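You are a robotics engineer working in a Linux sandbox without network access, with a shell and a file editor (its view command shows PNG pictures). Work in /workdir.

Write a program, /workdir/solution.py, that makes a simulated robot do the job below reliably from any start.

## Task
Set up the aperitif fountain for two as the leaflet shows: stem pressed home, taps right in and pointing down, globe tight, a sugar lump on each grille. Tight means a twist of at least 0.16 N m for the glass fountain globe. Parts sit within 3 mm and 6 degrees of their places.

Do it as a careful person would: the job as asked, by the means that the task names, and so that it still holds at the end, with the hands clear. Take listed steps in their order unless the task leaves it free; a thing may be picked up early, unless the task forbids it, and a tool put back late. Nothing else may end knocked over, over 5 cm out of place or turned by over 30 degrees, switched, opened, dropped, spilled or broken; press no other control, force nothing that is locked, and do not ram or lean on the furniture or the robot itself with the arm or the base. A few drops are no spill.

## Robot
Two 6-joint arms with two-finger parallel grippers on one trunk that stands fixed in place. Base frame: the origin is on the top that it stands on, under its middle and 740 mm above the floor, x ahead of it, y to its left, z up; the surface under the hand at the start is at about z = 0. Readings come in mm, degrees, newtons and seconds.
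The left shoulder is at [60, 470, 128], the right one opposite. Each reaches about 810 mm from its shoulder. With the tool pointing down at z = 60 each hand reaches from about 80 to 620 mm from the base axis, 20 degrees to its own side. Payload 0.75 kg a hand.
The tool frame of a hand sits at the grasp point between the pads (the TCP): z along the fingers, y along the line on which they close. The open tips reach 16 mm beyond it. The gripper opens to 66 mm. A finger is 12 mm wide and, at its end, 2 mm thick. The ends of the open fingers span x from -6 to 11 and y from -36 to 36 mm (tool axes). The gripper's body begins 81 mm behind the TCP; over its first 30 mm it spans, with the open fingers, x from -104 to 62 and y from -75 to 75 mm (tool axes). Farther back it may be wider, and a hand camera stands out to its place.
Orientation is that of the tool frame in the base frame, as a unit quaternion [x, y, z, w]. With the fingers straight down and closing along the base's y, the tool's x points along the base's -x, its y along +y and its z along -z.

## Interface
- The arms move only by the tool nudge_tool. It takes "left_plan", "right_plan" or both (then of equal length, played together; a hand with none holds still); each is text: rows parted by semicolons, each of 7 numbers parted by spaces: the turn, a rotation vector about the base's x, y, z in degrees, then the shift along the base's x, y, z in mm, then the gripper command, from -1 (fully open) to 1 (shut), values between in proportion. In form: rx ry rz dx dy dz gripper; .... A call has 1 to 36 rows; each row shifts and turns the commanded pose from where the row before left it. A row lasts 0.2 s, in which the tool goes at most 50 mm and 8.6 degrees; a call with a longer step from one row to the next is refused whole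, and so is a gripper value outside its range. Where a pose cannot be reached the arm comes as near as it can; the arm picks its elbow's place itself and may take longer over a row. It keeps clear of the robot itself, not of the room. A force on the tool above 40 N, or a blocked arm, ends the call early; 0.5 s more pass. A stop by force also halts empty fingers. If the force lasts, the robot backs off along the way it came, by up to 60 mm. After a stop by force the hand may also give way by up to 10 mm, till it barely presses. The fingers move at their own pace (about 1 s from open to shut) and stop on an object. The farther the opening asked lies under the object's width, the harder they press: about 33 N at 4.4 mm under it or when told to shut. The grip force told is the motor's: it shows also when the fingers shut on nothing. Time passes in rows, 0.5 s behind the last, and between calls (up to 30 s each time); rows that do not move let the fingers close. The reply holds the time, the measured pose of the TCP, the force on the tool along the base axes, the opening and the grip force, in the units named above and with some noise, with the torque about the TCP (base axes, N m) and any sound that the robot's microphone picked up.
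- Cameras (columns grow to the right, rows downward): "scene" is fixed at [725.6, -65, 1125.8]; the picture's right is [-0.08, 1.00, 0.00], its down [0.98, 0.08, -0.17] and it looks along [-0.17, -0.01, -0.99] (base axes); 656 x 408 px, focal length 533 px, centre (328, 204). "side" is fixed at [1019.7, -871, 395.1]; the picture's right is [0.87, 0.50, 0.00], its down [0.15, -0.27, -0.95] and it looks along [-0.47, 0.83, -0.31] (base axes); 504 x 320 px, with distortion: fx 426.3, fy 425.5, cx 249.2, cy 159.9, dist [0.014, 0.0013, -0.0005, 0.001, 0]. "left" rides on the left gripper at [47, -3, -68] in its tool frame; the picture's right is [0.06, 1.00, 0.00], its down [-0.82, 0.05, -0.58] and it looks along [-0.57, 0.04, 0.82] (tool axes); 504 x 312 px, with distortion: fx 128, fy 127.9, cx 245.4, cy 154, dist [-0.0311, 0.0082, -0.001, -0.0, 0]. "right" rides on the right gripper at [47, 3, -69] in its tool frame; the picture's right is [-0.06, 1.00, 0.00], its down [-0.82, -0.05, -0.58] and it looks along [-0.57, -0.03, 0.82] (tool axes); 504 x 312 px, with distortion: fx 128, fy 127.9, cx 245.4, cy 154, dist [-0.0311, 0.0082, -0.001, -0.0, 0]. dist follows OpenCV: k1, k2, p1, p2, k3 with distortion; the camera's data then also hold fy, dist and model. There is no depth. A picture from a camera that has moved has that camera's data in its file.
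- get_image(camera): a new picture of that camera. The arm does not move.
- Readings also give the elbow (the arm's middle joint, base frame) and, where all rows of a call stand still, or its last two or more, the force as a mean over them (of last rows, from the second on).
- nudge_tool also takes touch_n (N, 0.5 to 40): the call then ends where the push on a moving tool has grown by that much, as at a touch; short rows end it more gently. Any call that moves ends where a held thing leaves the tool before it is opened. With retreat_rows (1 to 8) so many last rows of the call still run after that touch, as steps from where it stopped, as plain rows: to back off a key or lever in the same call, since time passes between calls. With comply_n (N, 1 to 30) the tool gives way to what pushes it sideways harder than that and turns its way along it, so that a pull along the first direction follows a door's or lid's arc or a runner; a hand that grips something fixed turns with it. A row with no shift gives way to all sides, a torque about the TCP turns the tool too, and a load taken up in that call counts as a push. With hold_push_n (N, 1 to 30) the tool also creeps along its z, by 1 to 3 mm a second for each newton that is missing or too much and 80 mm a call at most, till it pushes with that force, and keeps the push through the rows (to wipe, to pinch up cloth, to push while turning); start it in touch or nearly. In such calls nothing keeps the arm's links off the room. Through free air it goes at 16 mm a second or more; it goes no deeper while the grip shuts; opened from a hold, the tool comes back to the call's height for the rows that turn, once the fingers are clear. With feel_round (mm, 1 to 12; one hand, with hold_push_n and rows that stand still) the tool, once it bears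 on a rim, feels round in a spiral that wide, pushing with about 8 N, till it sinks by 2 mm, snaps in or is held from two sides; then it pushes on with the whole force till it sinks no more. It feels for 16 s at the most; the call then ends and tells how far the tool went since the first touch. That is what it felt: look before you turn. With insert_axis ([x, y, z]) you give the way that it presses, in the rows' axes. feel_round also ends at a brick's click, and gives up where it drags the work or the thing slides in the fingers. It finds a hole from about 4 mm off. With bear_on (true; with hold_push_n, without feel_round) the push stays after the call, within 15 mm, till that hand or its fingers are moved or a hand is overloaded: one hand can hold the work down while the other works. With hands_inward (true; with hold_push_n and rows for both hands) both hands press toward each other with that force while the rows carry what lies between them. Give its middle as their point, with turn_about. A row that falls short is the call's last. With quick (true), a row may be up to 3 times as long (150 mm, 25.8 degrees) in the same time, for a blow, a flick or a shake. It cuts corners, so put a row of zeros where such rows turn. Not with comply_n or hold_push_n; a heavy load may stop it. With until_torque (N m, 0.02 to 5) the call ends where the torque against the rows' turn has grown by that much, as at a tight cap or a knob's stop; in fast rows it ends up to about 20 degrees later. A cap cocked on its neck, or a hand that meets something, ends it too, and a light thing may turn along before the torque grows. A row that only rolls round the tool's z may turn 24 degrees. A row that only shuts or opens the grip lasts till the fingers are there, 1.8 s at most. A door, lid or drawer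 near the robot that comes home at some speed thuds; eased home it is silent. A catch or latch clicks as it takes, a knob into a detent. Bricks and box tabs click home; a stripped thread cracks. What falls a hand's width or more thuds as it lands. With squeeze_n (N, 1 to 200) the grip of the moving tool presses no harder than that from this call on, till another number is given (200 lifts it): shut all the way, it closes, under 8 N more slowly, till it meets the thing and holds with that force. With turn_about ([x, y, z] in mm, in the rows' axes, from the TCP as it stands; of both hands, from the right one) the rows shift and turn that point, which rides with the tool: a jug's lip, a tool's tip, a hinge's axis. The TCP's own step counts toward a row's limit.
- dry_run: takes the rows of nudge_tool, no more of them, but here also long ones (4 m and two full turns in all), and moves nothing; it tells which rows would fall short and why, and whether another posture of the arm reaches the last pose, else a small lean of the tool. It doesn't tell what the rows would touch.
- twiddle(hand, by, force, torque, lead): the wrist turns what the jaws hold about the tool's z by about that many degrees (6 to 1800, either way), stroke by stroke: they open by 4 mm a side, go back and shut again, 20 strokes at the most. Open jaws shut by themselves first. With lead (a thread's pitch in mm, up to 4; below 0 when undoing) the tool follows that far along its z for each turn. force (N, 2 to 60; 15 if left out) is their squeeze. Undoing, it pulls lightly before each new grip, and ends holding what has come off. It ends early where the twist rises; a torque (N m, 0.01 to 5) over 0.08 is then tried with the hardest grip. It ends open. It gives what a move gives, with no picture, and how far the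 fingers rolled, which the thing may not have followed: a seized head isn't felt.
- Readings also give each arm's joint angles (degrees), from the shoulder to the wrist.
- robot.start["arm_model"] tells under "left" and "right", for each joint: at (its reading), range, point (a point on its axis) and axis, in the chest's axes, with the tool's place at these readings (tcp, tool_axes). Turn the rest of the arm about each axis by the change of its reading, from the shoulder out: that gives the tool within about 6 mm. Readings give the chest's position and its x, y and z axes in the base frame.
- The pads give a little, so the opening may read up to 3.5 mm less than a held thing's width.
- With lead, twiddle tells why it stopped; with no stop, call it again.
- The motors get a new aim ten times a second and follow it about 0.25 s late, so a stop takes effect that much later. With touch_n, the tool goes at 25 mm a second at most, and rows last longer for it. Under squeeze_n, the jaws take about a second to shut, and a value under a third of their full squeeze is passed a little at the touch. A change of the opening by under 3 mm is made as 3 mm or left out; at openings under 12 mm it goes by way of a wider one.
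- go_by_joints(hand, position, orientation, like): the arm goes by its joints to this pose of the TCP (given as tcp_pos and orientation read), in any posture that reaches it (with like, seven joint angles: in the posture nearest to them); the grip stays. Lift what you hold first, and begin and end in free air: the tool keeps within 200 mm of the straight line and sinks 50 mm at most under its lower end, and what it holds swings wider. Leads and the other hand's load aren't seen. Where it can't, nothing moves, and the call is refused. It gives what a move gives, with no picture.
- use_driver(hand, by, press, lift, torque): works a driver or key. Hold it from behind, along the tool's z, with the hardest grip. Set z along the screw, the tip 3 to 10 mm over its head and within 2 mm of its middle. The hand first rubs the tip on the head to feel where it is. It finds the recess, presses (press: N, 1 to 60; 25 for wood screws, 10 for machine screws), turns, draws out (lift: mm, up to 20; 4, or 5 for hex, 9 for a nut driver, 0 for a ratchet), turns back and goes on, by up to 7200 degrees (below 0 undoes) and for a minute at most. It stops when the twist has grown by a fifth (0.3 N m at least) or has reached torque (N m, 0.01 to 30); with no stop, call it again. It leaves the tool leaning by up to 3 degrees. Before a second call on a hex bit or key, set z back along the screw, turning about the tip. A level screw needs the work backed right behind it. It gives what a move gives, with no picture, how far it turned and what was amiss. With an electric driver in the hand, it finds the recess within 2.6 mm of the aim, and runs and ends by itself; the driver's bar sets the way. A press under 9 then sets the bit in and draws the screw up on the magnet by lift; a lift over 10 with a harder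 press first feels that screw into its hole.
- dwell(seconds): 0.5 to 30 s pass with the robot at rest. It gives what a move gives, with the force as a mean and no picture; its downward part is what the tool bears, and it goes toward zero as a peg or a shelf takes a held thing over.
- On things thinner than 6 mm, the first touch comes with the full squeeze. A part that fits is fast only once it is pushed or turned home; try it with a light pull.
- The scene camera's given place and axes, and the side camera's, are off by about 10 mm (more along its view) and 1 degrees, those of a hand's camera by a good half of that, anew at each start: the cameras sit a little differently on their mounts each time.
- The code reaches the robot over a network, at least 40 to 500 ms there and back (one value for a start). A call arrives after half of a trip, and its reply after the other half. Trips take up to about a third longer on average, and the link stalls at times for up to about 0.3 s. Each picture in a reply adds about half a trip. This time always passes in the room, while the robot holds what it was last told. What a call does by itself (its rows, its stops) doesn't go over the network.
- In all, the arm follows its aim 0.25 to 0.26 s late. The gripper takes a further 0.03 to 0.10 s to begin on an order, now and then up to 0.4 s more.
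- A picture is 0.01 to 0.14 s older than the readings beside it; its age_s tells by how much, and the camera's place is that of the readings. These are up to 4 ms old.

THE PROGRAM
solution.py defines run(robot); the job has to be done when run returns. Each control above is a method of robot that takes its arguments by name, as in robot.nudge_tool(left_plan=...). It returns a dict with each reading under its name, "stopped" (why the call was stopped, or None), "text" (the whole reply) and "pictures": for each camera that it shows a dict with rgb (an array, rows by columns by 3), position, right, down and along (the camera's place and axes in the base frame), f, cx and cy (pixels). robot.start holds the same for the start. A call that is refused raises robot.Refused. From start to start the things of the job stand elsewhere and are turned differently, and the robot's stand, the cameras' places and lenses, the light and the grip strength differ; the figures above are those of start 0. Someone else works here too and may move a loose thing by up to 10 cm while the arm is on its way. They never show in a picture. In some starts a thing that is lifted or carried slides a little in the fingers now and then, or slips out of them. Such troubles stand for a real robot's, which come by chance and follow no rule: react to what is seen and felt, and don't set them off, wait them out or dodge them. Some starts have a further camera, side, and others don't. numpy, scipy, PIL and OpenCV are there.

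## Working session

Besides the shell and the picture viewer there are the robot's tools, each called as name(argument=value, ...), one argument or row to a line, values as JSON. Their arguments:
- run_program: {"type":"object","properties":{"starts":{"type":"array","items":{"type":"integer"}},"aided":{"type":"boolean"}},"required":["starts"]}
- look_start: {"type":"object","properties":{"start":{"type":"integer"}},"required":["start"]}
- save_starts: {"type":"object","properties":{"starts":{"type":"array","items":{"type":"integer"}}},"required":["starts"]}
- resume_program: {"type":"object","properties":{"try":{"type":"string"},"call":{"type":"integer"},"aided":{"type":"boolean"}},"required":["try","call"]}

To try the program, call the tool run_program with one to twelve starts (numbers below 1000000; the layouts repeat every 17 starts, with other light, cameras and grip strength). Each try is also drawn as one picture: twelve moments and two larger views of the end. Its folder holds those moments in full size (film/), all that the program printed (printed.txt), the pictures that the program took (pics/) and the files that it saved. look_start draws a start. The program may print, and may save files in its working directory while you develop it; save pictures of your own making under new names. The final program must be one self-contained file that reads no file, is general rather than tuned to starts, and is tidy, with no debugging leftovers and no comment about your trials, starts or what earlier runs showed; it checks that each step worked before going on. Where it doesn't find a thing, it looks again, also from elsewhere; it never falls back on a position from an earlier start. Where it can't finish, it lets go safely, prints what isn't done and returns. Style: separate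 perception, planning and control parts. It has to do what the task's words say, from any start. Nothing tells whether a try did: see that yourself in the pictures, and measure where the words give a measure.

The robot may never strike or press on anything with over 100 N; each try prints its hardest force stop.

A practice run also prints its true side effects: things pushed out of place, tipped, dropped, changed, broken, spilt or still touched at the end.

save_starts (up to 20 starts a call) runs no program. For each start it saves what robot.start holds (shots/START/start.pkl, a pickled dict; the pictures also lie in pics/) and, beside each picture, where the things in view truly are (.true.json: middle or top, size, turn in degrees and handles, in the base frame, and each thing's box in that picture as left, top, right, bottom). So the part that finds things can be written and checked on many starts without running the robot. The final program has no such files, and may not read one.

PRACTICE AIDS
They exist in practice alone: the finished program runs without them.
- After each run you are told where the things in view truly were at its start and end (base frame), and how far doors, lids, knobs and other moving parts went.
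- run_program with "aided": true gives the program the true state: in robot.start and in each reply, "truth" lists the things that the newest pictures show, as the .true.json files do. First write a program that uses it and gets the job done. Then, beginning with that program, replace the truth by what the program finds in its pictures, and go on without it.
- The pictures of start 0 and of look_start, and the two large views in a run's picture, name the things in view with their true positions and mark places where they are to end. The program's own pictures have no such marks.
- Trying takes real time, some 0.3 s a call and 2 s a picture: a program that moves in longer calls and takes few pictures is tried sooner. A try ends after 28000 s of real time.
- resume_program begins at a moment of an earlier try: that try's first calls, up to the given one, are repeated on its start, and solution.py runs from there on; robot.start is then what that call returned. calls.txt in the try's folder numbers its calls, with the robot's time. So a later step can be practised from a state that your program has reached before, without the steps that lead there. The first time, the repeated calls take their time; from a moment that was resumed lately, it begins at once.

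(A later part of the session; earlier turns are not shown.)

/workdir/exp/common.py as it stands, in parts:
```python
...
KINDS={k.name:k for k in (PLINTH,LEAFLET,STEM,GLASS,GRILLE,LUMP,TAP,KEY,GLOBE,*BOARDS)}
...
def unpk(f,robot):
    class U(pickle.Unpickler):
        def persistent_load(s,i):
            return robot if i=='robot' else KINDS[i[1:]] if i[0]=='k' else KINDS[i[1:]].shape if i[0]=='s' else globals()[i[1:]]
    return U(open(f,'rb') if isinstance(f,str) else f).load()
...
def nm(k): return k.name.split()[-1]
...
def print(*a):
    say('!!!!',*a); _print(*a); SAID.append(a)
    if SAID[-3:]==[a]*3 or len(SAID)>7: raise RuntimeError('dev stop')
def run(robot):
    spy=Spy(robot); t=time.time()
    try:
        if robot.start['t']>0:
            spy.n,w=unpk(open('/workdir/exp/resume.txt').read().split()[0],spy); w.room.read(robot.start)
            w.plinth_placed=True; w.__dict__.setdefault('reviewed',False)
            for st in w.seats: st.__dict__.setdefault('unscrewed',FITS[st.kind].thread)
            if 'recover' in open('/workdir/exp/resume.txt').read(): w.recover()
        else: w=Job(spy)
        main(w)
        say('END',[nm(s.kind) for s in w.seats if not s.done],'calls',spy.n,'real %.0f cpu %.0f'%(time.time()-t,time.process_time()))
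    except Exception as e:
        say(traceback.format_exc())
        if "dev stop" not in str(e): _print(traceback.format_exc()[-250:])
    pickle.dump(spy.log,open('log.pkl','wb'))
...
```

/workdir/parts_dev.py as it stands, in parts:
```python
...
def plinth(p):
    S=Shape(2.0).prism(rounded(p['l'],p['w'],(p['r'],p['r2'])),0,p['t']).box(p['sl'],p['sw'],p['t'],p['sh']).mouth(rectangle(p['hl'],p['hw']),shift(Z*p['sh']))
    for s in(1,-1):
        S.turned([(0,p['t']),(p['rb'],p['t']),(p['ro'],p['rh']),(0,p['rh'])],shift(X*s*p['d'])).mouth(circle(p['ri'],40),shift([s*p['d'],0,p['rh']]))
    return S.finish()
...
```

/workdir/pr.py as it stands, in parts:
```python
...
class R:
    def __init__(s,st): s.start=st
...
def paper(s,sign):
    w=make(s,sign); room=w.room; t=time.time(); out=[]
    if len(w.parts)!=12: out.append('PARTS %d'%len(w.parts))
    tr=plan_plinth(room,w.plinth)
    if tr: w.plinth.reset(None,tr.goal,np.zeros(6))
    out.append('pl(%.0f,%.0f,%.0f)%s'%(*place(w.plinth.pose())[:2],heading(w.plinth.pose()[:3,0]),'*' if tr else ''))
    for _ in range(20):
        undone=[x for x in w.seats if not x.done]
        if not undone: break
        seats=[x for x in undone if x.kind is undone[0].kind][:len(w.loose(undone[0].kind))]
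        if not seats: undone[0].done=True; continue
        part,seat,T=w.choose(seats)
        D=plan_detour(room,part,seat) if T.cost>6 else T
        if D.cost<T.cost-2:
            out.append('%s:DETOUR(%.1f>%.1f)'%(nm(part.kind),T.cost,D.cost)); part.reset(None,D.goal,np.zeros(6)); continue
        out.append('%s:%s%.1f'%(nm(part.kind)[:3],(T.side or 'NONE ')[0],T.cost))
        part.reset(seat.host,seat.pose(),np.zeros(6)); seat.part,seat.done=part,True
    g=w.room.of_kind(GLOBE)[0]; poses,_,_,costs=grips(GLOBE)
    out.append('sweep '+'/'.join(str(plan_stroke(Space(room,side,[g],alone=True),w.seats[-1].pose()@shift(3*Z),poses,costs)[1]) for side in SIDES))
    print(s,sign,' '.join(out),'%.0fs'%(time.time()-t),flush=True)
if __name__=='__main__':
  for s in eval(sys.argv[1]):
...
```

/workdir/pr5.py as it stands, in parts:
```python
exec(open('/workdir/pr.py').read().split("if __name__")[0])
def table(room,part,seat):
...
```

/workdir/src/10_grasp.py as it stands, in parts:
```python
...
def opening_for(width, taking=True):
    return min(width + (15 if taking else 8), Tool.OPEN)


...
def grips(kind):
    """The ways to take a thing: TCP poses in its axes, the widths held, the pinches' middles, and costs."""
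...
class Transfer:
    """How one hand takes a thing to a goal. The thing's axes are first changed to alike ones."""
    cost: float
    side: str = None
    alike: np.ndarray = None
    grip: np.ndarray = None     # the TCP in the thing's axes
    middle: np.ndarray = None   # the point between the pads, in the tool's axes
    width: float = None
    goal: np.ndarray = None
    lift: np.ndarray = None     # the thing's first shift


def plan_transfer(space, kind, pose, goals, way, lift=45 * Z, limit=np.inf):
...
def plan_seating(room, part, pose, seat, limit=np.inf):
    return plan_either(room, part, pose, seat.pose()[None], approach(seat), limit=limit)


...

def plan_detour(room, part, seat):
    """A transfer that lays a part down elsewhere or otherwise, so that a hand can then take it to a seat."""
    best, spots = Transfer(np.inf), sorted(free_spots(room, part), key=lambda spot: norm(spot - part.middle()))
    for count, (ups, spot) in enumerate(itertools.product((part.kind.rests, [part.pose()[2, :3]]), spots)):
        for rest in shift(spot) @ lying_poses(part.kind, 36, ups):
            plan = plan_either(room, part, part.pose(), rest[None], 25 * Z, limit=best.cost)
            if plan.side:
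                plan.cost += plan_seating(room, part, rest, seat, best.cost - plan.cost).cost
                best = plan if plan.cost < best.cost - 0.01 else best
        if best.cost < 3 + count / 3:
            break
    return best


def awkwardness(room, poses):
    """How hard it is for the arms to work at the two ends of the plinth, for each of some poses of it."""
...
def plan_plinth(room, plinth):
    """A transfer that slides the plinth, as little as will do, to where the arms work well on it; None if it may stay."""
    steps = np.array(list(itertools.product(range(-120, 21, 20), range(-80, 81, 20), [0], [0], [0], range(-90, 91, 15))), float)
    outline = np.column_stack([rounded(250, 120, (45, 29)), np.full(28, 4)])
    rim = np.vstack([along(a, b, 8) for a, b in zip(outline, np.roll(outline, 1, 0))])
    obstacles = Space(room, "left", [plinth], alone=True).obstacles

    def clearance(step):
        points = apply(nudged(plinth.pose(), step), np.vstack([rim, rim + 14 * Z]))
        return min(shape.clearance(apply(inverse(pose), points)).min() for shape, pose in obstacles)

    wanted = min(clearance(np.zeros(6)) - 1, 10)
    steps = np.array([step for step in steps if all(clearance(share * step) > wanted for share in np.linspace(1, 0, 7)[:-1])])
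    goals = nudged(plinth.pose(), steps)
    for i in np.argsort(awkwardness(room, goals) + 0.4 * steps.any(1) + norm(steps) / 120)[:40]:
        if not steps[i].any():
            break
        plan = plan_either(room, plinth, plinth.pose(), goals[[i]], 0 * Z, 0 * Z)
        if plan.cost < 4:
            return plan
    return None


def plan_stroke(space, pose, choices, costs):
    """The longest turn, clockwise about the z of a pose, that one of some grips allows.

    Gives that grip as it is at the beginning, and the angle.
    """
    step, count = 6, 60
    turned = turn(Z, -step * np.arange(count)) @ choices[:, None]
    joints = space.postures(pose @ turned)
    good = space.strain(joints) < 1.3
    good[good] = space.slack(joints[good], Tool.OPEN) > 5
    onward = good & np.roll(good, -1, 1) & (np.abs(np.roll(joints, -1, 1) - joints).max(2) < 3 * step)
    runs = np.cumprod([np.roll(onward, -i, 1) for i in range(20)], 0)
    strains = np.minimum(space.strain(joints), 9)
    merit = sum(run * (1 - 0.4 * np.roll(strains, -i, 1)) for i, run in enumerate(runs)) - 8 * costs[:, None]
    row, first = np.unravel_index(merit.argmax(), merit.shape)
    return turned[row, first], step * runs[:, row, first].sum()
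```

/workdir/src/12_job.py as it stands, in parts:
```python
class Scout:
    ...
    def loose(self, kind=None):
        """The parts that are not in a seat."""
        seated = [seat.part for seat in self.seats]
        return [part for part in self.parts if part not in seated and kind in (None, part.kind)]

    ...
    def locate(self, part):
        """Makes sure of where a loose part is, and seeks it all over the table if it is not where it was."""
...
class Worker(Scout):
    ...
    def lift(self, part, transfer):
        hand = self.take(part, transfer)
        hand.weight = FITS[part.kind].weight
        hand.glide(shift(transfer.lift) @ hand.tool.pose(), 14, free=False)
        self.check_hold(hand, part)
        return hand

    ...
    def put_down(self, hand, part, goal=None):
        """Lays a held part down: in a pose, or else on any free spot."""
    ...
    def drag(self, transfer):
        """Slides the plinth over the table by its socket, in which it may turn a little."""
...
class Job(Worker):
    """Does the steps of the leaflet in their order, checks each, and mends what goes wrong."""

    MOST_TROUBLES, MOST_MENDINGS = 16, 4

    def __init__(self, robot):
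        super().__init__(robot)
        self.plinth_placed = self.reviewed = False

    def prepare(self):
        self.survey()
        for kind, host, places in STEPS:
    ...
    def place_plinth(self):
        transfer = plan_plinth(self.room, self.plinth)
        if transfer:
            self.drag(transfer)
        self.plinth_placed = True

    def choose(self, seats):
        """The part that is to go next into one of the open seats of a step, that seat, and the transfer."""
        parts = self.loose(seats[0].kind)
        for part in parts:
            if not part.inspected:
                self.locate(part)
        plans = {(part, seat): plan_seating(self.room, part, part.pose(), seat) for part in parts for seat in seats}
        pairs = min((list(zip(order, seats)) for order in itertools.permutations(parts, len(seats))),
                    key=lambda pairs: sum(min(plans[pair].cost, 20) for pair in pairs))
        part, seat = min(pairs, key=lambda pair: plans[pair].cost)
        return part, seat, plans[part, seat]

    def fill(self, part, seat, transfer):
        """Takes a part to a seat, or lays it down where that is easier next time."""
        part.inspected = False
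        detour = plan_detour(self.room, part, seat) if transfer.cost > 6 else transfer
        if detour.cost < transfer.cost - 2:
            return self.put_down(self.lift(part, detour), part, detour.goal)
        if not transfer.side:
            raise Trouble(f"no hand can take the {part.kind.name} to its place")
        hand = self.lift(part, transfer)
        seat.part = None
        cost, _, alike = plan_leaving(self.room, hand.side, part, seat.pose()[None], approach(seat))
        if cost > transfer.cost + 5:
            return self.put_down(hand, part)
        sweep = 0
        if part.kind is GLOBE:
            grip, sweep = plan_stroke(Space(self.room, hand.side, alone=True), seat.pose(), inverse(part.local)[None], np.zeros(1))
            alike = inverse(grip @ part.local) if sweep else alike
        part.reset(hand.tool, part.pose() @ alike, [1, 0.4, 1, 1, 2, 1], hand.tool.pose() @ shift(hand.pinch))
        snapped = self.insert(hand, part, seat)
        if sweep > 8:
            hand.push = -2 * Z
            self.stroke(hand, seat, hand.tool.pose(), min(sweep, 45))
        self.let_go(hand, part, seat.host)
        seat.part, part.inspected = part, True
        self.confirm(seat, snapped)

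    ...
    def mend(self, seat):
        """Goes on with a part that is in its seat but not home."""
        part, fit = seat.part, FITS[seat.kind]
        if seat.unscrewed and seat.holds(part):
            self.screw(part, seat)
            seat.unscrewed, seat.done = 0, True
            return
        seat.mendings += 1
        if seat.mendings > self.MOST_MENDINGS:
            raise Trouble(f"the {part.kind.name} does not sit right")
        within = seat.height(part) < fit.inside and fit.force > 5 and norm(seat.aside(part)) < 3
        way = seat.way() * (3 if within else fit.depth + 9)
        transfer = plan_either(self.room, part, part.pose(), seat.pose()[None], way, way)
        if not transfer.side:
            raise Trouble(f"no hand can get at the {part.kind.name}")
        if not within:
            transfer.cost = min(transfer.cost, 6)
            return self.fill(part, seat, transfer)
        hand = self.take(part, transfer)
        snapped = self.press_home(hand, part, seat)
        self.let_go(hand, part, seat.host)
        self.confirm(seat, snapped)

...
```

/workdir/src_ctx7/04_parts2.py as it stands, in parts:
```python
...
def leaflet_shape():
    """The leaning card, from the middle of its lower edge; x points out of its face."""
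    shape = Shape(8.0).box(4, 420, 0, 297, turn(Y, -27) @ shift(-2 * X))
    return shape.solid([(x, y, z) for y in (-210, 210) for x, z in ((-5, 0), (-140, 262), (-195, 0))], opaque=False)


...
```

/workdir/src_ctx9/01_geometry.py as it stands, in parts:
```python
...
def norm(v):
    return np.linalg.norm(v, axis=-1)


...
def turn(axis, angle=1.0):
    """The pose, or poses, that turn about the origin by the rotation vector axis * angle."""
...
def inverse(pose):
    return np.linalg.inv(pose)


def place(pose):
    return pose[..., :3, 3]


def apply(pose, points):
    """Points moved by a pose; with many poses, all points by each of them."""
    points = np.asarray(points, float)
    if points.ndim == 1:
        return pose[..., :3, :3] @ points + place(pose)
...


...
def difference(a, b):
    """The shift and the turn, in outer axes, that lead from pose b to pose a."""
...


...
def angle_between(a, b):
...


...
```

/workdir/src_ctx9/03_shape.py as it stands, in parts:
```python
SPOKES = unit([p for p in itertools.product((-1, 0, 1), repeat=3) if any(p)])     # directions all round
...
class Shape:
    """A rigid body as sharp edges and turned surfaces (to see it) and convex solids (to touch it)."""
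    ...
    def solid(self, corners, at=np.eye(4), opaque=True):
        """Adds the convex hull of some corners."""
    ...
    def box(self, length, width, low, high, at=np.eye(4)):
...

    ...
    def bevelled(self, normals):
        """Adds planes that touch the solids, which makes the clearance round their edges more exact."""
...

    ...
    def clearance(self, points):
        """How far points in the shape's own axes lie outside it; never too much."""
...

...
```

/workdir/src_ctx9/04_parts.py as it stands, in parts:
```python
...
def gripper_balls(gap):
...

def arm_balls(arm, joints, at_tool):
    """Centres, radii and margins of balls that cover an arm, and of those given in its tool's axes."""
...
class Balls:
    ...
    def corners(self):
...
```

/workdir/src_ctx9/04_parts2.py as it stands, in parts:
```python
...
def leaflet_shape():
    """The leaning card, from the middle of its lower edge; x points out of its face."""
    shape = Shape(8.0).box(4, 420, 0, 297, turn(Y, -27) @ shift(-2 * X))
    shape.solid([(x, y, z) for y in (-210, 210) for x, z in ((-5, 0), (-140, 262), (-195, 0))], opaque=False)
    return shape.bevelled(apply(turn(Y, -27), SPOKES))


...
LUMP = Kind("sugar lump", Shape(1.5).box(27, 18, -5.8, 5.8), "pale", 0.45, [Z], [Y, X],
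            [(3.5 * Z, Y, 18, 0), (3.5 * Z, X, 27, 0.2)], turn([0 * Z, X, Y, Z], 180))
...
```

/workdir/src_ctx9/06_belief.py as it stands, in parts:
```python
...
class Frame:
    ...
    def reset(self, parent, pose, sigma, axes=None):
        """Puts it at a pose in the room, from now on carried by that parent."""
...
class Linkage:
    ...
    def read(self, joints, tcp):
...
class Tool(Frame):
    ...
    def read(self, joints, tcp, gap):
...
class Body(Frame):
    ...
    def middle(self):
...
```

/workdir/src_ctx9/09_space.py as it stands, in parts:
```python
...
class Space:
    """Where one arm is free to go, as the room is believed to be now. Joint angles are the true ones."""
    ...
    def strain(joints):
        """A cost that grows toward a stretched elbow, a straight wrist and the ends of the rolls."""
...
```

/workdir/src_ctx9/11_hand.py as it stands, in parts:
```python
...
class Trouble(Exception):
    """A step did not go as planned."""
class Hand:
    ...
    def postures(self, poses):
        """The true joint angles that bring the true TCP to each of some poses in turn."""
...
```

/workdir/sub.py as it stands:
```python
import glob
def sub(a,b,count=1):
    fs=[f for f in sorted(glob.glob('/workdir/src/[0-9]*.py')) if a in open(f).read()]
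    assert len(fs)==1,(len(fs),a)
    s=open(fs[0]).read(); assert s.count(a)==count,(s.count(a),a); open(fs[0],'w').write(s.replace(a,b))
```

```bash
cd /workdir && export OMP_NUM_THREADS=1 && cat >> pr.py <<'E'
def limiting(space,joints,gap):
    at=gripper_balls(gap); c,r,m=arm_balls(space.arm,joints,at); out=[]
    for shape,pose in space.obstacles:
        f=shape.clearance(apply(inverse(pose),c))-r-m; i=f.argmin(); k=i-(len(r)-len(at))
        out.append((round(float(f[i]),1),next((K.name for K in KINDS.values() if K.shape is shape),'balls'),at[k].tolist() if k>=0 else 'arm%d'%i))
    f=c[:,2]-r-m; i=f.argmin(); k=i-(len(r)-len(at)); out.append((round(float(f[i]),1),'table',at[k].tolist() if k>=0 else 'arm%d'%i))
    return sorted(out,key=lambda o:o[0])[:2]
E
python3 - <<'E'
s=open('/workdir/pr.py').read()
i=s.index("if __name__"); j=s.index("def limiting")
open('/workdir/pr.py','w').write(s[:i]+s[j:]+s[i:j])
E
cat > pr6.py <<'E'
exec(open('/workdir/pr.py').read().split("if __name__")[0])
ch=Job.choose
def choose(w,seats):
    if seats[0].kind is LUMP:
        room=w.room
        for seat in seats:
            space=Space(room,'left',w.loose(LUMP),alone=True); poses,widths,middles,costs=grips(LUMP)
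            for r,P in enumerate(poses):
                if widths[r]==27 and abs(apply(inverse(P),middles[r])[2]-11)<1 and -0.9<P[2,2]<-0.6:
                    T=seat.pose()@P; q=space.postures(T)
                    if np.isfinite(q[0]) and space.strain(q)<1: print(place(seat.pose()),round(angle_between(P[:3,2],-Z)),'xup %.1f'%T[2,0],q.round(),limiting(space,q,35))
        raise SystemError
    return ch(w,seats)
Job.choose=choose
for s in eval(sys.argv[1]):
    try: paper(s,1)
    except SystemError: pass
E
timeout 500 python3 pr6.py "[4]" | cut -c1-230; cat src/03_shape.py | sed -n 1,200p | grep -n "def \|clearance" | head -30
```

```text
[516.    66.62 110.  ] 40 xup -0.6 [42. 27. 81. -2. 32.  3.] [(-1.5, 'stem', [-16.0, -34.5, -49.0, 12.0, 3.0]), (1.4, 'grille', [5.5, 20.7, 5.0, 4.0, 0.8])]
[516.    66.62 110.  ] 30 xup -0.5 [42. 32. 68. -1. 50.  2.] [(-1.5, 'stem', [-16.0, -34.5, -49.0, 12.0, 3.0]), (1.6, 'grille', [5.5, -20.7, 5.0, 4.0, 0.8])]
[426.   -40.62 110.  ] 50 xup -0.8 [ 59.  29.  83. -38.  24.  48.] [(1.2, 'grille', [5.5, 20.7, 5.0, 4.0, 0.8]), (4.7, 'glass', [5.4, 18.7, 14.0, 2.0, 0.8])]
[426.   -40.62 110.  ] 40 xup -0.6 [ 58.  32.  73. -19.  38.  29.] [(-1.5, 'stem', [-16.0, 34.5, -49.0, 12.0, 3.0]), (1.4, 'grille', [5.5, -20.7, 5.0, 4.0, 0.8])]
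[426.   -40.62 110.  ] 30 xup -0.5 [ 57.  38.  59. -10.  55.  21.] [(-1.5, 'stem', [-16.0, 34.5, -49.0, 12.0, 3.0]), (1.6, 'grille', [5.5, 20.7, 5.0, 4.0, 0.8])]
[426.   -40.62 110.  ] 30 xup 0.5 [  57.   37.   60.  -11.   54. -159.] [(-1.5, 'stem', [15.0, -34.5, -49.0, 12.0, 3.0]), (1.4, 'grille', [-2.0, -20.7, 5.0, 4.0, 0.8])]
[426.   -40.62 110.  ] 40 xup 0.6 [  58.   31.   74.  -19.   38. -150.] [(1.2, 'grille', [-2.0, -20.7, 5.0, 4.0, 0.8]), (1.2, 'stem', [15.0, -34.5, -49.0, 12.0, 3.0])]
[426.   -40.62 110.  ] 50 xup 0.8 [  59.   29.   84.  -39.   24. -131.] [(1.1, 'grille', [-2.0, 20.7, 5.0, 4.0, 0.8]), (5.0, 'stem', [7.0, -31.0, -30.0, 10.0, 2.0])]
4:def along(a, b, step):
10:def sample_count(length, step):
14:def rectangle(length, width):
18:def circle(radius, count):
28:    def __init__(self, step, shade=0, glassy=False):
38:    def edge(self, a, b, normal_a, normal_b, at=np.eye(4)):
42:    def solid(self, corners, at=np.eye(4), opaque=True):
54:    def prism(self, outline, low, high, at=np.eye(4)):
65:    def box(self, length, width, low, high, at=np.eye(4)):
68:    def mouth(self, outline, at):
75:    def turned(self, profile, at=np.eye(4), opaque=True):
82:    def tube(self, inner, outer, low, high):
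89:    def surface(self, profile, at=np.eye(4)):
103:    def bevelled(self, normals):
104:        """Adds planes that touch the solids, which makes the clearance round their edges more exact."""
109:    def _add_rims(self, rows, at):
115:    def finish(self):
122:    def clearance(self, points):
128:    def hides(self, eye, points, slack=0.35):
140:    def outline(self, eye):
```

```bash
cd /workdir && sed -n 22,140p src/03_shape.py
```

```text
class Shape:
    """A rigid body as sharp edges and turned surfaces (to see it) and convex solids (to touch it)."""

    FACETS = 12

    def __init__(self, step, shade=0, glassy=False):
        self.step = step
        self.shade = shade                  # -1: darker than what lies behind it, 1: brighter
        self.glassy = glassy                # seen by its green tint alone
        self.rims = np.zeros((0, 4, 3))     # point, tangent and the normals of both faces
        self.limbs = np.zeros((0, 3, 3))    # centre, axis and (radius, normal outward, normal along)
        self.planes = np.zeros((0, self.FACETS + 2, 4))
        self.opaque = np.zeros(0, bool)
        self.corners = []

    def edge(self, a, b, normal_a, normal_b, at=np.eye(4)):
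        rows = [[p, unit(np.subtract(b, a)), unit(normal_a), unit(normal_b)] for p in along(a, b, self.step)]
        return self._add_rims(np.array(rows), at)

    def solid(self, corners, at=np.eye(4), opaque=True):
        """Adds the convex hull of some corners."""
        corners = apply(at, corners)
        planes = ConvexHull(corners).equations
        planes = planes[np.unique(planes.round(3), axis=0, return_index=True)[1]]
        width = max(len(planes), self.planes.shape[1])
        self.planes = np.concatenate([self.planes[:, np.arange(width) % self.planes.shape[1]],
                                      planes[None, np.arange(width) % len(planes)]])
        self.opaque = np.append(self.opaque, opaque)
        self.corners.append(corners)
        return self

    def prism(self, outline, low, high, at=np.eye(4)):
        """Adds an upright prism over a convex outline that runs anticlockwise."""
        ring = np.column_stack([outline, np.zeros(len(outline))])
        following = np.roll(ring, -1, 0)
        walls = unit(np.cross(following - ring, Z))
        for a, b, wall, before in zip(ring, following, walls, np.roll(walls, 1, 0)):
            self.edge(a + low * Z, b + low * Z, wall, -Z, at).edge(a + high * Z, b + high * Z, wall, Z, at)
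            if angle_between(wall, before) > 40:
                self.edge(a + low * Z, a + high * Z, wall, before, at)
        return self.solid(np.vstack([ring + low * Z, ring + high * Z]), at)

    def box(self, length, width, low, high, at=np.eye(4)):
        return self.prism(rectangle(length, width), low, high, at)

    def mouth(self, outline, at):
        """Adds the rim of a hole in a face; at is the hole's middle with z out of the face."""
        ring = np.column_stack([np.asarray(outline)[:, :2], np.zeros(len(outline))])
        for a, b in zip(ring, np.roll(ring, -1, 0)):
            self.edge(a, b, Z, Z, at)
        return self

    def turned(self, profile, at=np.eye(4), opaque=True):
        """Adds a body of revolution about z; the profile of (radius, z) runs up its outside."""
        for a, b in zip(profile, profile[1:]):
            if b[1] > a[1]:
                self.solid(np.vstack([circle(r, self.FACETS) + Z * z for r, z in (a, b)]), at, opaque)
        return self if self.glassy else self.surface(profile, at)

    def tube(self, inner, outer, low, high):
        """Adds a round wall about z."""
        spokes = circle(1, self.FACETS) * 1.02
        for pair in zip(spokes, np.roll(spokes, 1, 0)):
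            self.solid([spoke * r + Z * z for spoke in pair for r in (inner, outer) for z in (low, high)], opaque=False)
        return self.surface([(outer, low), (outer, high), (inner, high)])

    def surface(self, profile, at=np.eye(4)):
        """Adds the looks alone of a body of revolution."""
        runs = np.diff(profile, axis=0)
        normals = unit(np.stack([runs[:, 1], -runs[:, 0]], 1))
        for (radius, z), a, b in zip(profile[1:], normals, normals[1:]):
            out = circle(1, max(10, sample_count(2 * np.pi * radius, self.step)))
            faces = [out * n[0] + Z * n[1] for n in (a, b)]
            self._add_rims(np.stack([out * radius + Z * z, np.cross(Z, out), *faces], 1), at)
        for a, b, normal in zip(profile, profile[1:], normals):
            if normal[0] > 0.01:
                rows = [[apply(at, Z * z), at[:3, 2], [radius, *normal]] for radius, z in along(a, b, self.step)]
                self.limbs = np.concatenate([self.limbs, rows])
        return self

    def bevelled(self, normals):
        """Adds planes that touch the solids, which makes the clearance round their edges more exact."""
        planes = [np.column_stack([normals, -(corners @ normals.T).max(0)]) for corners in self.corners]
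        self.planes = np.concatenate([self.planes, planes], 1)
        return self

    def _add_rims(self, rows, at):
        rows = rows @ at[:3, :3].T
        rows[:, 0] += place(at)
        self.rims = np.concatenate([self.rims, rows])
        return self

    def finish(self):
        corners = np.vstack(self.corners)
        self.middle = (corners.min(0) + corners.max(0)) / 2
        self.radius = norm(corners - self.middle).max()
        self.hull = corners[ConvexHull(corners).vertices]
        return self

    def clearance(self, points):
        """How far points in the shape's own axes lie outside it; never too much."""
        flat = points.reshape(-1, 3)
        heights = flat @ self.planes[..., :3].reshape(-1, 3).T + self.planes[..., 3].ravel()
        return heights.reshape(len(flat), *self.planes.shape[:2]).max(2).min(1).reshape(points.shape[:-1])

    def hides(self, eye, points, slack=0.35):
        """Which points, in the shape's own axes, it hides from the eye."""
        planes = self.planes[self.opaque]
        if not len(planes) or not len(points):
            return np.zeros(len(points), bool)
        start = planes[..., :3] @ eye + planes[..., 3] + slack
        rate = ((points - eye) @ planes[..., :3].reshape(-1, 3).T).reshape(-1, *start.shape)
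        crossing = -start / np.where(np.abs(rate) < 1e-9, 1e-9, rate)
        enter = np.where(rate <= -1e-9, crossing, 0).max(2)
        leave = np.where(rate > -1e-9, crossing, 1).min(2)
        return (enter < leave).any(1)

    def outline(self, eye):
```

```bash
cd /workdir && export OMP_NUM_THREADS=1 && grep -n "SPOKES =" src/*.py && python3 - <<'E'
from sub import sub
sub("""    def bevelled(self, normals):
        \"\"\"Adds planes that touch the solids, which makes the clearance round their edges more exact.\"\"\"
        planes = [np.column_stack([normals, -(corners @ normals.T).max(0)]) for corners in self.corners]
        self.planes = np.concatenate([self.planes, planes], 1)
        return self

""","")
sub("""    def __init__(self, step, shade=0, glassy=False):
        self.step = step
""","""    def __init__(self, step, shade=0, glassy=False, bevels=SPOKES):
        self.step = step
        self.bevels = bevels                # normals of further planes that touch the solids, for an exacter clearance
""")
sub("""        self.hull = corners[ConvexHull(corners).vertices]
""","""        self.hull = corners[ConvexHull(corners).vertices]
        bevels = [np.column_stack([self.bevels, -(solid @ self.bevels.T).max(0)]) for solid in self.corners]
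        self.bounds = np.concatenate([self.planes, bevels], 1).swapaxes(0, 1).astype(np.float32)
""")
sub("""        flat = points.reshape(-1, 3)
        heights = flat @ self.planes[..., :3].reshape(-1, 3).T + self.planes[..., 3].ravel()
        return heights.reshape(len(flat), *self.planes.shape[:2]).max(2).min(1).reshape(points.shape[:-1])
""","""        flat = np.vstack([points.reshape(-1, 3).T, np.ones(points.size // 3)]).astype(np.float32)
        heights = self.bounds[0] @ flat
        for planes in self.bounds[1:]:
            np.maximum(heights, planes @ flat, heights)
        return heights.min(0).reshape(points.shape[:-1])
""")
sub("""    shape = Shape(8.0).box(4, 420""","""    shape = Shape(8.0, bevels=apply(turn(Y, -27), SPOKES)).box(4, 420""")
sub("""    shape.solid([(x, y, z) for y in (-210, 210) for x, z in ((-5, 0), (-140, 262), (-195, 0))], opaque=False)
    return shape.bevelled(apply(turn(Y, -27), SPOKES))
""","""    return shape.solid([(x, y, z) for y in (-210, 210) for x, z in ((-5, 0), (-140, 262), (-195, 0))], opaque=False)
""")
E
cat > k2.py <<'E'
exec(open('/workdir/pr.py').read().split("if __name__")[0])
n,w=unpk(sys.argv[1],None); room=w.room
for b in room.bodies: print(nm(b.kind),b.known,b.middle().round(),end='; ')
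print(len(room.clutter),[ (c.middle.round(),c.radius) for c,_ in room.clutter])
pe=plan_either
def plan_either(room,p,pose,goals,*a,**k):
    r=pe(room,p,pose,goals,*a,**k); print(difference(goals[0],pose)[[0,1,5]].round(),'awk %.1f'%awkwardness(room,goals)[0],r.side,'%.1f'%r.cost); return r
t=time.time(); print(plan_plinth(room,w.plinth),time.time()-t)
E
python3 k2.py runs/029_start5/ck/0007_next.pkl | cut -c1-600 | head -24
```

```text
src/03_shape.py:1:SPOKES = unit([p for p in itertools.product((-1, 0, 1), repeat=3) if any(p)])     # directions all round
board True [ 520. -194.   15.]; board True [509. 409.  14.]; plinth True [536.  88.  19.]; leaflet True [166. 140. 131.]; grille True [ 648. -236.   16.]; grille True [655. 363.  22.]; stem True [369. 325.  16.]; globe True [ 284. -171.   47.]; tap True [ 489. -283.   24.]; tap True [515. 381.  18.]; glass True [351. -51.  25.]; glass True [608. 270.  49.]; lump True [583. 429.  21.]; lump True [ 603. -327.   14.]; key True [394. 254.  14.]; key True [ 488. -141.   22.]; 1 [(array([ 365., -568.,   48.]), np.float64(238.2507864319805))]
[-100.   20.   45.] awk 0.2 None inf
[-80.   0.  60.] awk 0.3 None inf
[-120.   20.   30.] awk 0.1 None inf
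[-120.   20.   45.] awk 0.0 None inf
[-120.   20.   60.] awk 0.1 None inf
[-100.   20.   60.] awk 0.2 None inf
[-80.  20.  45.] awk 0.4 None inf
[-80.   0.  75.] awk 0.4 None inf
[-100.   20.   30.] awk 0.4 None inf
[-120.   20.   75.] awk 0.2 None inf
[-120.    0.  -90.] awk 0.1 None inf
[-120.   40.   45.] awk 0.3 None inf
[-120.   40.   30.] awk 0.3 None inf
[-80.  20.  60.] awk 0.6 None inf
[-100.    0.  -90.] awk 0.4 None inf
[-100.    0.   90.] awk 0.4 None inf
[-100.   20.   75.] awk 0.5 None inf
[-100.   40.   45.] awk 0.6 None inf
[-120.   40.   15.] awk 0.5 left 6.0
[-120.    0.  -75.] awk 0.5 None inf
[-120.   20.  -90.] awk 0.5 None inf
[-120.   20.   90.] awk 0.5 None inf
[-120.   20.   15.] awk 0.9 left 7.3
```

```bash
cd /workdir && export OMP_NUM_THREADS=1 && python3 - <<'E'
from sub import sub
s=open('src/10_grasp.py').read()
i=s.index("    for i in np.argsort(awkwardness(room, goals)"); j=s.index("def plan_stroke")
s=s[:i]+"""    costs = awkwardness(room, goals) + 0.6 * steps.any(1) + norm(steps) / 120
    least, best = costs[~steps.any(1)][0], None
    for i in np.argsort(costs)[:200]:
        if costs[i] < least:
            plan = plan_either(room, plinth, plinth.pose(), goals[[i]], 0 * Z, 0 * Z, min(2 * (least - costs[i]), 7))
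            least, best = (costs[i] + plan.cost / 2, plan) if plan.side else (least, best)
    return best


"""+s[j:]
open('src/10_grasp.py','w').write(s)
sub("""        transfer = plan_plinth(self.room, self.plinth)
        if transfer:
            self.drag(transfer)
        self.plinth_placed = True
""","""        self.drags += 1
        transfer = plan_plinth(self.room, self.plinth) if self.drags <= self.MOST_DRAGS else None
        if transfer:
            self.drag(transfer)
        self.plinth_placed = not transfer
""")
sub("    MOST_TROUBLES, MOST_MENDINGS = 16, 4","    MOST_TROUBLES, MOST_MENDINGS, MOST_DRAGS = 16, 4, 4")
sub("""        self.plinth_placed = self.reviewed = False
""","""        self.plinth_placed = self.reviewed = False
        self.drags = 0
""")
s=open('src/12_job.py').read()
i=s.index("    def choose(self, seats):"); j=s.index("        hand = self.lift(part, transfer)\n        seat.part = None")
s=s[:i]+'''    def choose(self, seats):
        """The part that is to go next toward one of the open seats of a step, that seat, and the transfer."""
        parts = self.loose(seats[0].kind)
        for part in parts:
            if not part.inspected:
                self.locate(part)
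        return plan_pairing(self.room, parts, seats)

    def fill(self, part, seat, transfer):
        """Takes a part to a seat, or lays it down where that is easier next time."""
        part.inspected = False
        if not transfer.side:
            raise Trouble(f"no hand can take the {part.kind.name} to its place")
        if transfer.detour:
            return self.put_down(self.lift(part, transfer), part, transfer.goal)
'''+s[j:]
open('src/12_job.py','w').write(s)
sub("""            transfer.cost = min(transfer.cost, 6)
""","")
sub("""    lift: np.ndarray = None     # the thing's first shift
""","""    lift: np.ndarray = None     # the thing's first shift
    detour: bool = False        # whether the goal is only a stop on the way to a seat
""")
sub("""def plan_detour(room, part, seat):
    \"\"\"A transfer that lays a part down elsewhere or otherwise, so that a hand can then take it to a seat.\"\"\"
    best, spots = Transfer(np.inf), sorted""","""def plan_detour(room, part, seat, limit):
    \"\"\"A transfer that lays a part down elsewhere or otherwise, so that a hand can then take it to a seat.\"\"\"
    best, spots = Transfer(limit), sorted""")
sub("""                best = plan if plan.cost < best.cost - 0.01 else best
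        if best.cost < 3 + count / 3:
            break
    return best
""","""                best = dataclasses.replace(plan, detour=True) if plan.cost < best.cost - 0.01 else best
        if best.side and best.cost < 3 + count / 2:
            break
    return best


def plan_pairing(room, parts, seats):
    \"\"\"Pairs parts with seats so that all can get there, if need be by a detour; gives the easiest pair and its transfer.\"\"\"
    plans = {(part, seat): plan_seating(room, part, part.pose(), seat) for part in parts for seat in seats}
    hard = {pair for pair, plan in plans.items() if plan.cost > 6}

    def cost(pair):
        return 6 if pair in hard else min(plans[pair].cost + 2 * plans[pair].detour, 30)

    while True:
        pairs = min((list(zip(order, seats)) for order in itertools.permutations(parts, len(seats))), key=lambda pairs: sum(map(cost, pairs)))
        unsettled = [pair for pair in pairs if pair in hard]
        if not unsettled:
            return *min(pairs, key=cost), plans[min(pairs, key=cost)]
        hard.remove(unsettled[0])
        detour = plan_detour(room, *unsettled[0], plans[unsettled[0]].cost - 2)
        plans[unsettled[0]] = detour if detour.side else plans[unsettled[0]]
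""")
s=open('pr.py').read()
s=s.replace("""        D=plan_detour(room,part,seat) if T.cost>6 else T
        if D.cost<T.cost-2:
            out.append('%s:DETOUR(%.1f>%.1f)'%(nm(part.kind),T.cost,D.cost)); part.reset(None,D.goal,np.zeros(6)); continue
""","""        if T.detour:
            out.append('%s:DETOUR(%.1f)'%(nm(part.kind),T.cost)); part.reset(None,T.goal,np.zeros(6)); continue
""").replace("""    tr=plan_plinth(room,w.plinth)
    if tr: w.plinth.reset(None,tr.goal,np.zeros(6))
""","""    tr=0
    for _ in range(4):
        T=plan_plinth(room,w.plinth)
        if not T: break
        w.plinth.reset(None,T.goal,np.zeros(6)); tr+=1
""").replace("'*' if tr else ''","'*'*tr")
open('pr.py','w').write(s)
E
cat > k2.py <<'E'
exec(open('/workdir/pr.py').read().split("if __name__")[0])
n,w=unpk(sys.argv[1],None); room=w.room
for _ in range(4):
    t=time.time(); T=plan_plinth(room,w.plinth)
    if not T: break
    space=Space(room,T.side,[w.plinth],alone=True); q=space.postures(w.plinth.pose()@T.grip)
    print(difference(T.goal,w.plinth.pose())[[0,1,5]],T.side,T.cost,T.width,q.round(),space.strain(q),limiting(space,q,opening_for(T.width)),time.time()-t); w.plinth.reset(None,T.goal,np.zeros(6))
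E
sed -i "s/w.plinth_placed=True; /w.__dict__.setdefault('drags',9); /" exp/common.py
python3 k2.py runs/029_start5/ck/0007_next.pkl | cut -c1-600 | head -24; (python3 pr.py "range(0,17,2)" "[1,-1]" > v/pr1.txt 2>&1 &  python3 pr.py "range(1,17,2)" "[1,-1]" > v/pr2.txt 2>&1 &) 
```

```text
[-120.   40.   15.] left 5.953822909103678 33.8 [  26.   39.   89.   87.   40. -115.] 0.0 [(-3.0, 'leaflet', 'arm2'), (12.2, 'table', [52.0, 0.0, -76.0, 14.0, 6.0])] 8.157986640930176
```

```bash
cd /workdir && grep -n "lump" runs/027_start0/trace.txt | grep "choose\|CONFIRM\|!!!!" | cut -c1-170 | head -20; awk '/^choose lump/{c++} c==1' runs/027_start0/trace.txt | grep -v "^  look" | sed 's/  */ /g; s/ sur .*//' | cut -c1-190 | head -50
```

```text
358:choose lump left cost 1.60 width 18 tilt 40.05 xup 0.64
376:!!!! Trouble: the sugar lump is not where it should be.
405:choose lump left cost 1.64 width 18 tilt 40.05 xup 0.64
447:CONFIRM 389 lump False [ 2.   2.1  0.3  0.6 -0.   0.3] [436.0, -24.0, 110.0] -21.00 0 plinth [499.0, -50.0, 19.0] -20.00
456:!!!! Trouble: the fingers did not get hold of the sugar lump as planned.
500:CONFIRM 441 lump False [ 1.6  3.4  0.   0.9 -0.5  1.7] [436.0, -23.0, 110.0] -20.00 0 plinth [499.0, -50.0, 19.0] -20.00
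505:!!!! Trouble: the sugar lump is not where it was.
512:!!!! Trouble: the sugar lump is not where it was.
517:!!!! Trouble: the sugar lump does not sit right.
521:!!!! Trouble: the sugar lump does not sit right.
525:!!!! Trouble: the sugar lump does not sit right.
choose lump left cost 1.60 width 18 tilt 40.05 xup 0.64
 travel 313 l q [ 14. 25. 95. -30. 35. -104.] miss [-0.1 -0.7 0.2 0. -0. -0.1]
 glide 315 l miss [-0.9 -1.9 -1.1 0.1 0.1 0.1] push 0.00 F [-2.6 0. 0.7] T [0. 0.09 0.04] gap 33.10
 settle 316 l 1.0 [-0.3 0.7 -0.6 -0.7 0.7 -0.4]
 glide 317 l miss [ 0.1 -0.4 -1.2 -0. -0.1 0.3] push 0.00 F [ 0.9 0.5 -0.1] T [0.03 0.07 0.07] gap 33.10
 settle 317 l 1.2 [ 0.1 -0.4 -1.2 -0. -0.1 0.3]
 jaws 318 (0, 8) gap 17.50 grip 7.00
 glide 319 l miss [-1.1 -0.2 -2.5 0.2 0.3 -0.1] push 0.00 F [-0.5 -0.2 -2.5] T [-0.06 -0.06 -0.04] gap 17.50
lifted 320 lump [ 2.5 0.3 -0. -0. 0.9 -0.3] 0.80 [615.0, 410.0, 53.0] 39.00 17 est [612.45 405.44 53.41] 39.50 16.14
 travel 321 l q [ 62. 34. 65. -33. 53. -128.] miss [-0. -1.6 1.3 -0.1 -0.4 -0.4]
 glide 324 l miss [-0.5 -1.6 1.5 -0.3 -0.1 -0.2] push 0.00 F [ 0.5 -2.6 0.3] T [-0.02 -0.05 0.09] gap 17.50
 travel 325 r q [ 24. 30. 101. 99. 66. -41.] miss 
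!!!! Trouble: the sugar lump is not where it should be.
== checkpoint 327 recover
 travel 329 r q [ -0. -20. 100. 0. 90. -0.] miss 
 glide 330 l miss [ 0.4 0.5 -2.9 0.3 0.2 0. ] push 0.00 F [-0.4 -0.8 -2. ] T [-0.04 -0.02 0.06] gap 17.50
 travel 331 l q [ 23. 39. 69. -7. 93. -20.] miss [-1.1 0.6 -1.3 0.3 0.3 0. ]
!!!! Trouble: the left hand cannot reach that far.
== checkpoint 332 recover
 travel 334 l q [ 7. 42. 68. 26. 96. 42.] miss [-1.4 -0.5 -0.3 0.1 0.3 -0. ]
 glide 336 l miss [-0.3 -0.4 -1. -0.2 0.1 -0.2] push 0.00 F [0. 0.3 0.4] T [-0.02 0.03 0.04] gap 17.50
 glide 337 l miss [ 0.4 -0.1 0.7 0. -0.1 -0. ] push 0.00 F [1.3 0.4 1.5] T [-0.03 0.09 -0.05] gap 17.50
 glide 338 l miss [-0.4 -0.2 0.9 0.1 -0. 0.1] push 0.00 F [ 1.3 -0.9 1.4] T [-0.01 0.08 -0.04] gap 17.50
 glide 339 l miss [ 0.1 -0.2 1.4 -0.1 -0.1 0. ] push 0.00 F [-5. 0.8 1.2] T [ 0.05 0.06 -0.04] gap 17.50
 glide 340 l miss [ 0.5 -0.2 2.2 -0.3 -0.3 -0.1] push 0.00 F [ 1. -0.8 4.2] T [-0.01 0.17 -0.03] gap 17.50
 glide 341 l miss [ 0.7 -0.2 2.4 -0.2 -0.4 -0. ] push 1.50 F [0.8 0.7 4.2] T [-0.05 0.17 -0.07] gap 17.50
 pressed 341 left 7.07 push 1.50 
 jaws 343 (26.5,) gap 26.60 grip 0.00
 glide 344 l miss [-1.2 -0.2 0.8 -0.1 0.1 0. ] push 0.00 F [-6.5 -0.9 0.2] T [-0.04 -0.11 0.05] gap 26.60
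put down 344 [489.0, 329.0, 38.0] -139.00 3 est [486.81 323.76 14.78] 40.07 0.54
 travel 346 l q [ -0. -20. 100. 0. 90. -0.] miss 
== checkpoint 347 next
 travel 348 l q [11. 38. 66. 10. 89. 38.] miss 
 travel 350 l q [ 42. 32. 90. -52. 78. 91.] miss 
 fit 351 lump True 0.77 [491.0, 328.0, 14.0] -140.00 0 est [487.39 323.51 14.42] 40.89 1.20
 fit 351 key True 0.49 [432.0, 319.0, 23.0] 96.00 0 est [428.11 314.89 21.63] 95.57 0.16
```

```bash
cd /workdir && for s in 0 4 3; do awk '/^choose lump/{c++} c>=1 && /^choose tap/{exit} c>=1' runs/027_start$s/trace.txt | awk '/measured/{p=1} /CONFIRM/{print; p=0} p' | grep -v "^  look" | sed 's/  */ /g; s/ sur .*//; s/ T \[.*//' | cut -c1-150 | head -34; done
```

```text
 measured 369 [433.0, -26.0, 123.0] -20.00 3 est [428.98 -30.98 119.54] -20.52 0.88
 settle 369 l 0.8 [-0.5 -0.6 1.4 0.2 -0.8 -0. ]
 measured 371 [433.0, -26.0, 123.0] -20.00 3 est [428.59 -31.18 119.58] -19.25 1.57
 settle 373 l 0.6 [-0.3 -0.5 0.6 0.5 0.3 -0. ]
 glide 374 l miss [ 0. -0.4 -0.4 0.2 0.1 -0.1] push 0.00 F [ 3.6 -6.1 -0.2]
 glide 375 l miss [-0.1 -0.5 0.6 -0.1 0. -0. ] push 0.00 F [ 4.3 -6.7 -0.4]
 glide 376 l miss [ 0.1 0.1 -1.1 -0.1 0.1 -0. ] push 0.00 F [-1.4 3.2 -0.1]
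 pressed 376 left -2.49 push 0.00 
 glide 377 l miss [ 0.4 0.1 1.5 -0.2 -0.1 0.1] push 0.00 F [ 0.3 -0.3 2.2]
 glide 378 l miss [ 0.5 -0.1 1.8 -0.1 -0.1 0.2] push 0.00 F [ 0.6 -0.9 2.5]
 glide 379 l miss [ 0.9 -0.6 2.9 -0.1 -0.2 0. ] push 0.00 F [ 0.3 -0.2 4.4]
 pressed 379 left 1.71 push 0.00 
home 379 [ 1.15 -0.2 -3.29 -0.07 -0.22 0.01] False
inside 379 [ 1.15 -0.2 -3.29 -0.07 -0.22 0.01]
 jaws 381 (26.5,) gap 26.20 grip 0.00
 glide 382 l miss [ 0.5 -0.7 -0.4 -0. -0.2 -0.1] push 0.00 F [ 3.5 -5.5 -0.5]
 travel 386 l q [ 62. 25. 83. -46. 35. 59.] miss 
 travel 388 r q [ 24. 31. 101. 99. 66. -42.] miss 
CONFIRM 389 lump False [ 2. 2.1 0.3 0.6 -0. 0.3] [436.0, -24.0, 110.0] -21.00 0 plinth [499.0, -50.0, 19.0] -20.00
 measured 419 [434.0, -26.0, 125.0] -20.00 3 est [429.62 -31.03 123.63] -20.49 1.99
 settle 421 l 0.6 [ 0. 0.5 -0.1 -1.1 -0.2 -0.9]
 measured 423 [436.0, -24.0, 121.0] -20.00 2 est [431.31 -29.02 118.38] -20.57 1.95
 settle 427 l 0.4 [-0.2 0.4 -0.8 -0.5 0. -0.2]
 glide 428 l miss [ 0.3 0.5 0.1 -0. 0.1 -0. ] push 0.00 F [-2.3 5.7 -1.3]
 glide 429 l miss [ 0.8 0.4 1.5 -0.1 -0. 0.2] push 0.00 F [ 1. -1. 1.5]
 glide 430 l miss [ 0.4 1.5 -3.6 0.4 0.3 0.4] push 1.50 F [-1.4 2.6 1.6]
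 pressed 430 left -4.86 push 1.50 
 glide 431 l miss [ 0.3 -0.2 2.9 -0.4 -0.2 0.3] push 0.00 F [ 3.7 -6.8 1.3]
 pressed 431 left 2.05 push 0.00 
home 431 [ 0.13 1.53 -2.95 -0.3 -0.33 0.27] False
inside 431 [ 0.13 1.53 -2.95 -0.3 -0.33 0.27]
 jaws 433 (26.5,) gap 26.60 grip 0.10
 glide 434 l miss [ 0.9 0.3 -0.5 0.1 0.2 -0.1] push 0.00 F [ 2.4 -4.7 -0.6]
 travel 438 l q [ 62. 25. 83. -46. 35. 59.] miss 
 measured 245 [426.0, -31.0, 128.0] 20.00 6 est [417.62 -26.18 127.98] 19.96 3.91
 settle 249 r 0.8 [ 0.6 -0.3 0.4 -0.7 0.7 -0.3]
 measured 251 [424.0, -30.0, 118.0] 19.00 3 est [415.34 -24.92 118.25] 19.67 2.15
 settle 253 r 0.3 [ 0.2 0.3 -0.4 -0.3 0.1 0. ]
 glide 254 r miss [-0. -0.3 -0.3 -0.1 0.2 -0.1] push 0.00 F [3.7 6. 0.3]
 glide 255 r miss [-0. -0.5 1.2 -0.1 0.1 -0. ] push 0.00 F [2.6 3.2 0.7]
 glide 256 r miss [ 0.1 -0.1 0.2 -0.1 0.1 -0. ] push 0.00 F [-0.8 -1.7 2. ]
 pressed 256 left -1.31 push 0.00 
 glide 257 r miss [ 0.7 0.6 3. -0. -0. 0.1] push 0.00 F [-0.1 0.3 2. ]
 pressed 257 left 5.70 push 0.00 
home 257 [ 0.92 0.17 0.7 -0.01 -0.02 0.12] False
inside 257 [ 0.92 0.17 0.7 -0.01 -0.02 0.12]
 jaws 259 (26.4,) gap 26.40 grip 0.00
 glide 260 r miss [-0.7 -1.6 -1.7 -0.1 0.1 0.2] push 0.00 F [ 0.2 0.7 -2.1]
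 travel 263 l q [ 30. 32. 99. 107. 59. -43.] miss 
CONFIRM 264 lump True [-1.9 1.3 0.1 -0.8 -0.3 0.1] [424.0, -29.0, 110.0] 20.00 0 plinth [491.0, -7.0, 19.0] 20.00
 measured 283 [558.0, 21.0, 123.0] -160.00 0 est [549.48 24.73 123.29] 19.95 0.18
 settle 288 l 0.9 [-0.9 0.2 -0.3 -0.1 -0.1 -0.1]
 measured 290 [556.0, 19.0, 118.0] -160.00 1 est [547.15 24.24 117.99] 19.66 0.35
 settle 294 l 0.4 [-0.4 -0.1 -0.2 0.3 0. 0.1]
 glide 295 l miss [-0.4 0.4 1. 0. 0.1 0. ] push 0.00 F [-2.9 2. 0.7]
 glide 296 l miss [-0.8 0.2 1.1 -0. 0.2 -0.1] push 0.00 F [-0.7 0.9 0.2]
 glide 297 l miss [-0.7 -0.3 1.8 -0.1 0.1 -0.1] push 0.00 F [0.5 0.6 1.5]
 glide 298 l miss [-1.7 0.4 -2.3 0.1 0.2 -0.1] push 1.50 F [-3.6 3.1 1.9]
 pressed 298 left -2.59 push 1.50 
 glide 299 l miss [ 1. -0.7 3.3 -0.2 0. -0. ] push 0.00 F [ 2.3 -1.2 5.5]
 pressed 299 left 4.69 push 0.00 
home 299 [-0.84 -0.02 -0.31 -0.22 0.12 -0.02] False
inside 299 [-0.84 -0.02 -0.31 -0.22 0.12 -0.02]
 jaws 301 (35.4,) gap 35.40 grip 0.10
 glide 302 l miss [ 1.1 -0.1 2. -0.1 0.1 -0.2] push 0.00 F [ 5.9 -4.5 -0.5]
CONFIRM 304 lump True [-1.6 0.6 -0.1 -1.1 0.2 0.4] [555.0, 18.0, 110.0] -160.00 0 plinth [491.0, -7.0, 19.0] 20.00
 measured 291 [385.0, 48.0, 124.0] 160.00 16 est [387.01 44.58 123.57] -20.73 14.80
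 settle 293 l 0.7 [ 0.5 0. -0.2 -0. -0.4 0.1]
 measured 295 [384.0, 47.0, 119.0] 158.00 2 est [385. 43.71 117.84] -23.02 0.40
 settle 298 l 0.5 [-0.5 -0.1 0.3 -0.2 -0.1 -0. ]
 glide 299 l miss [ 0.1 -0.2 2.1 -0.1 -0.4 0. ] push 0.00 F [-0.4 0.7 1.6]
 glide 300 l miss [-0.1 -0. -0.1 0. -0.1 0. ] push 1.50 F [-1.5 1.7 1.1]
 glide 301 l miss [-0.2 0.1 -0.7 0.2 -0.1 -0.1] push 1.50 F [-0.5 -2.1 1.5]
 pressed 301 left -0.37 push 1.50 
 glide 302 l miss [ 0.6 -1. 2.1 -0.2 -0.2 0.5] push 0.00 F [ 3.5 -4.8 1.3]
 glide 303 l miss [ 0.3 -0.6 1. -0.2 -0.2 0. ] push 0.00 F [ 2.9 -3.9 3.3]
 glide 304 l miss [ 0.9 -1.3 2.9 -0.5 -0.3 0. ] push 0.00 F [ 1. -1.7 8.4]
 pressed 304 left 3.57 push 0.00 
home 304 [ 1.17 -0.88 -1.43 -0.3 -0.44 0.02] False
inside 304 [ 1.17 -0.88 -1.43 -0.3 -0.44 0.02]
 jaws 306 (26.5,) gap 26.50 grip 0.00
 glide 307 l miss [ 0.9 0.5 -2.1 0.3 0.1 0.2] push 0.00 F [ 0.1 -0.1 -2.3]
 travel 310 l q [ 63. 11. 104. -55. 34. 75.] miss 
 travel 312 r q [ 38. 22. 98. 88. 46. -83.] miss 
CONFIRM 313 lump False [ 1.3 -3.2 0.4 1.2 -0.8 1.2] [384.0, 46.0, 110.0] 158.00 0 plinth [448.0, 23.0, 19.0] -23.00
 measured 329 [383.0, 50.0, 126.0] 156.00 1 est [385.27 46.42 124.92] -23.17 0.53
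 settle 330 l 0.9 [-0.7 -0.3 1.8 -0.1 -0.2 -0. ]
 measured 332 [383.0, 50.0, 121.0] 156.00 0 est [385.27 46.21 120.67] -22.82 0.20
 settle 334 l 0.6 [-0.7 0. 0.6 0. -0.1 -0.1]
 glide 335 l miss [-0.3 0.5 0.9 -0. -0.1 0. ] push 0.00 F [ 0.8 -1.8 2.4]
 glide 336 l miss [ 0. 0. 0.9 -0.1 0. 0. ] push 0.00 F [-1.6 0.7 0.8]
 glide 337 l miss [-0.4 0.6 -0.2 0. 0.1 0. ] push 0.00 F [ 1.2 -1.8 2. ]
 pressed 337 left 0.22 push 0.00 
 glide 338 l miss [0.1 0.3 0.3 0. 0.1 0. ] push 0.00 F [ 1.8 -3.8 1.3]
 glide 339 l miss [ 0.4 -0.4 2.6 -0.3 -0.2 0. ] push 0.00 F [ 0.6 -0.3 5.1]
 pressed 339 left 4.07 push 0.00 
home 339 [-0. 0.13 -0.93 -0.17 -0.25 0.02] False
inside 339 [-0. 0.13 -0.93 -0.17 -0.25 0.02]
 jaws 341 (26.5,) gap 26.50 grip 0.10
 glide 342 l miss [ 0.7 1. -2.2 0.1 0.3 0.2] push 0.00 F [-1. 0.3 -1.9]
```

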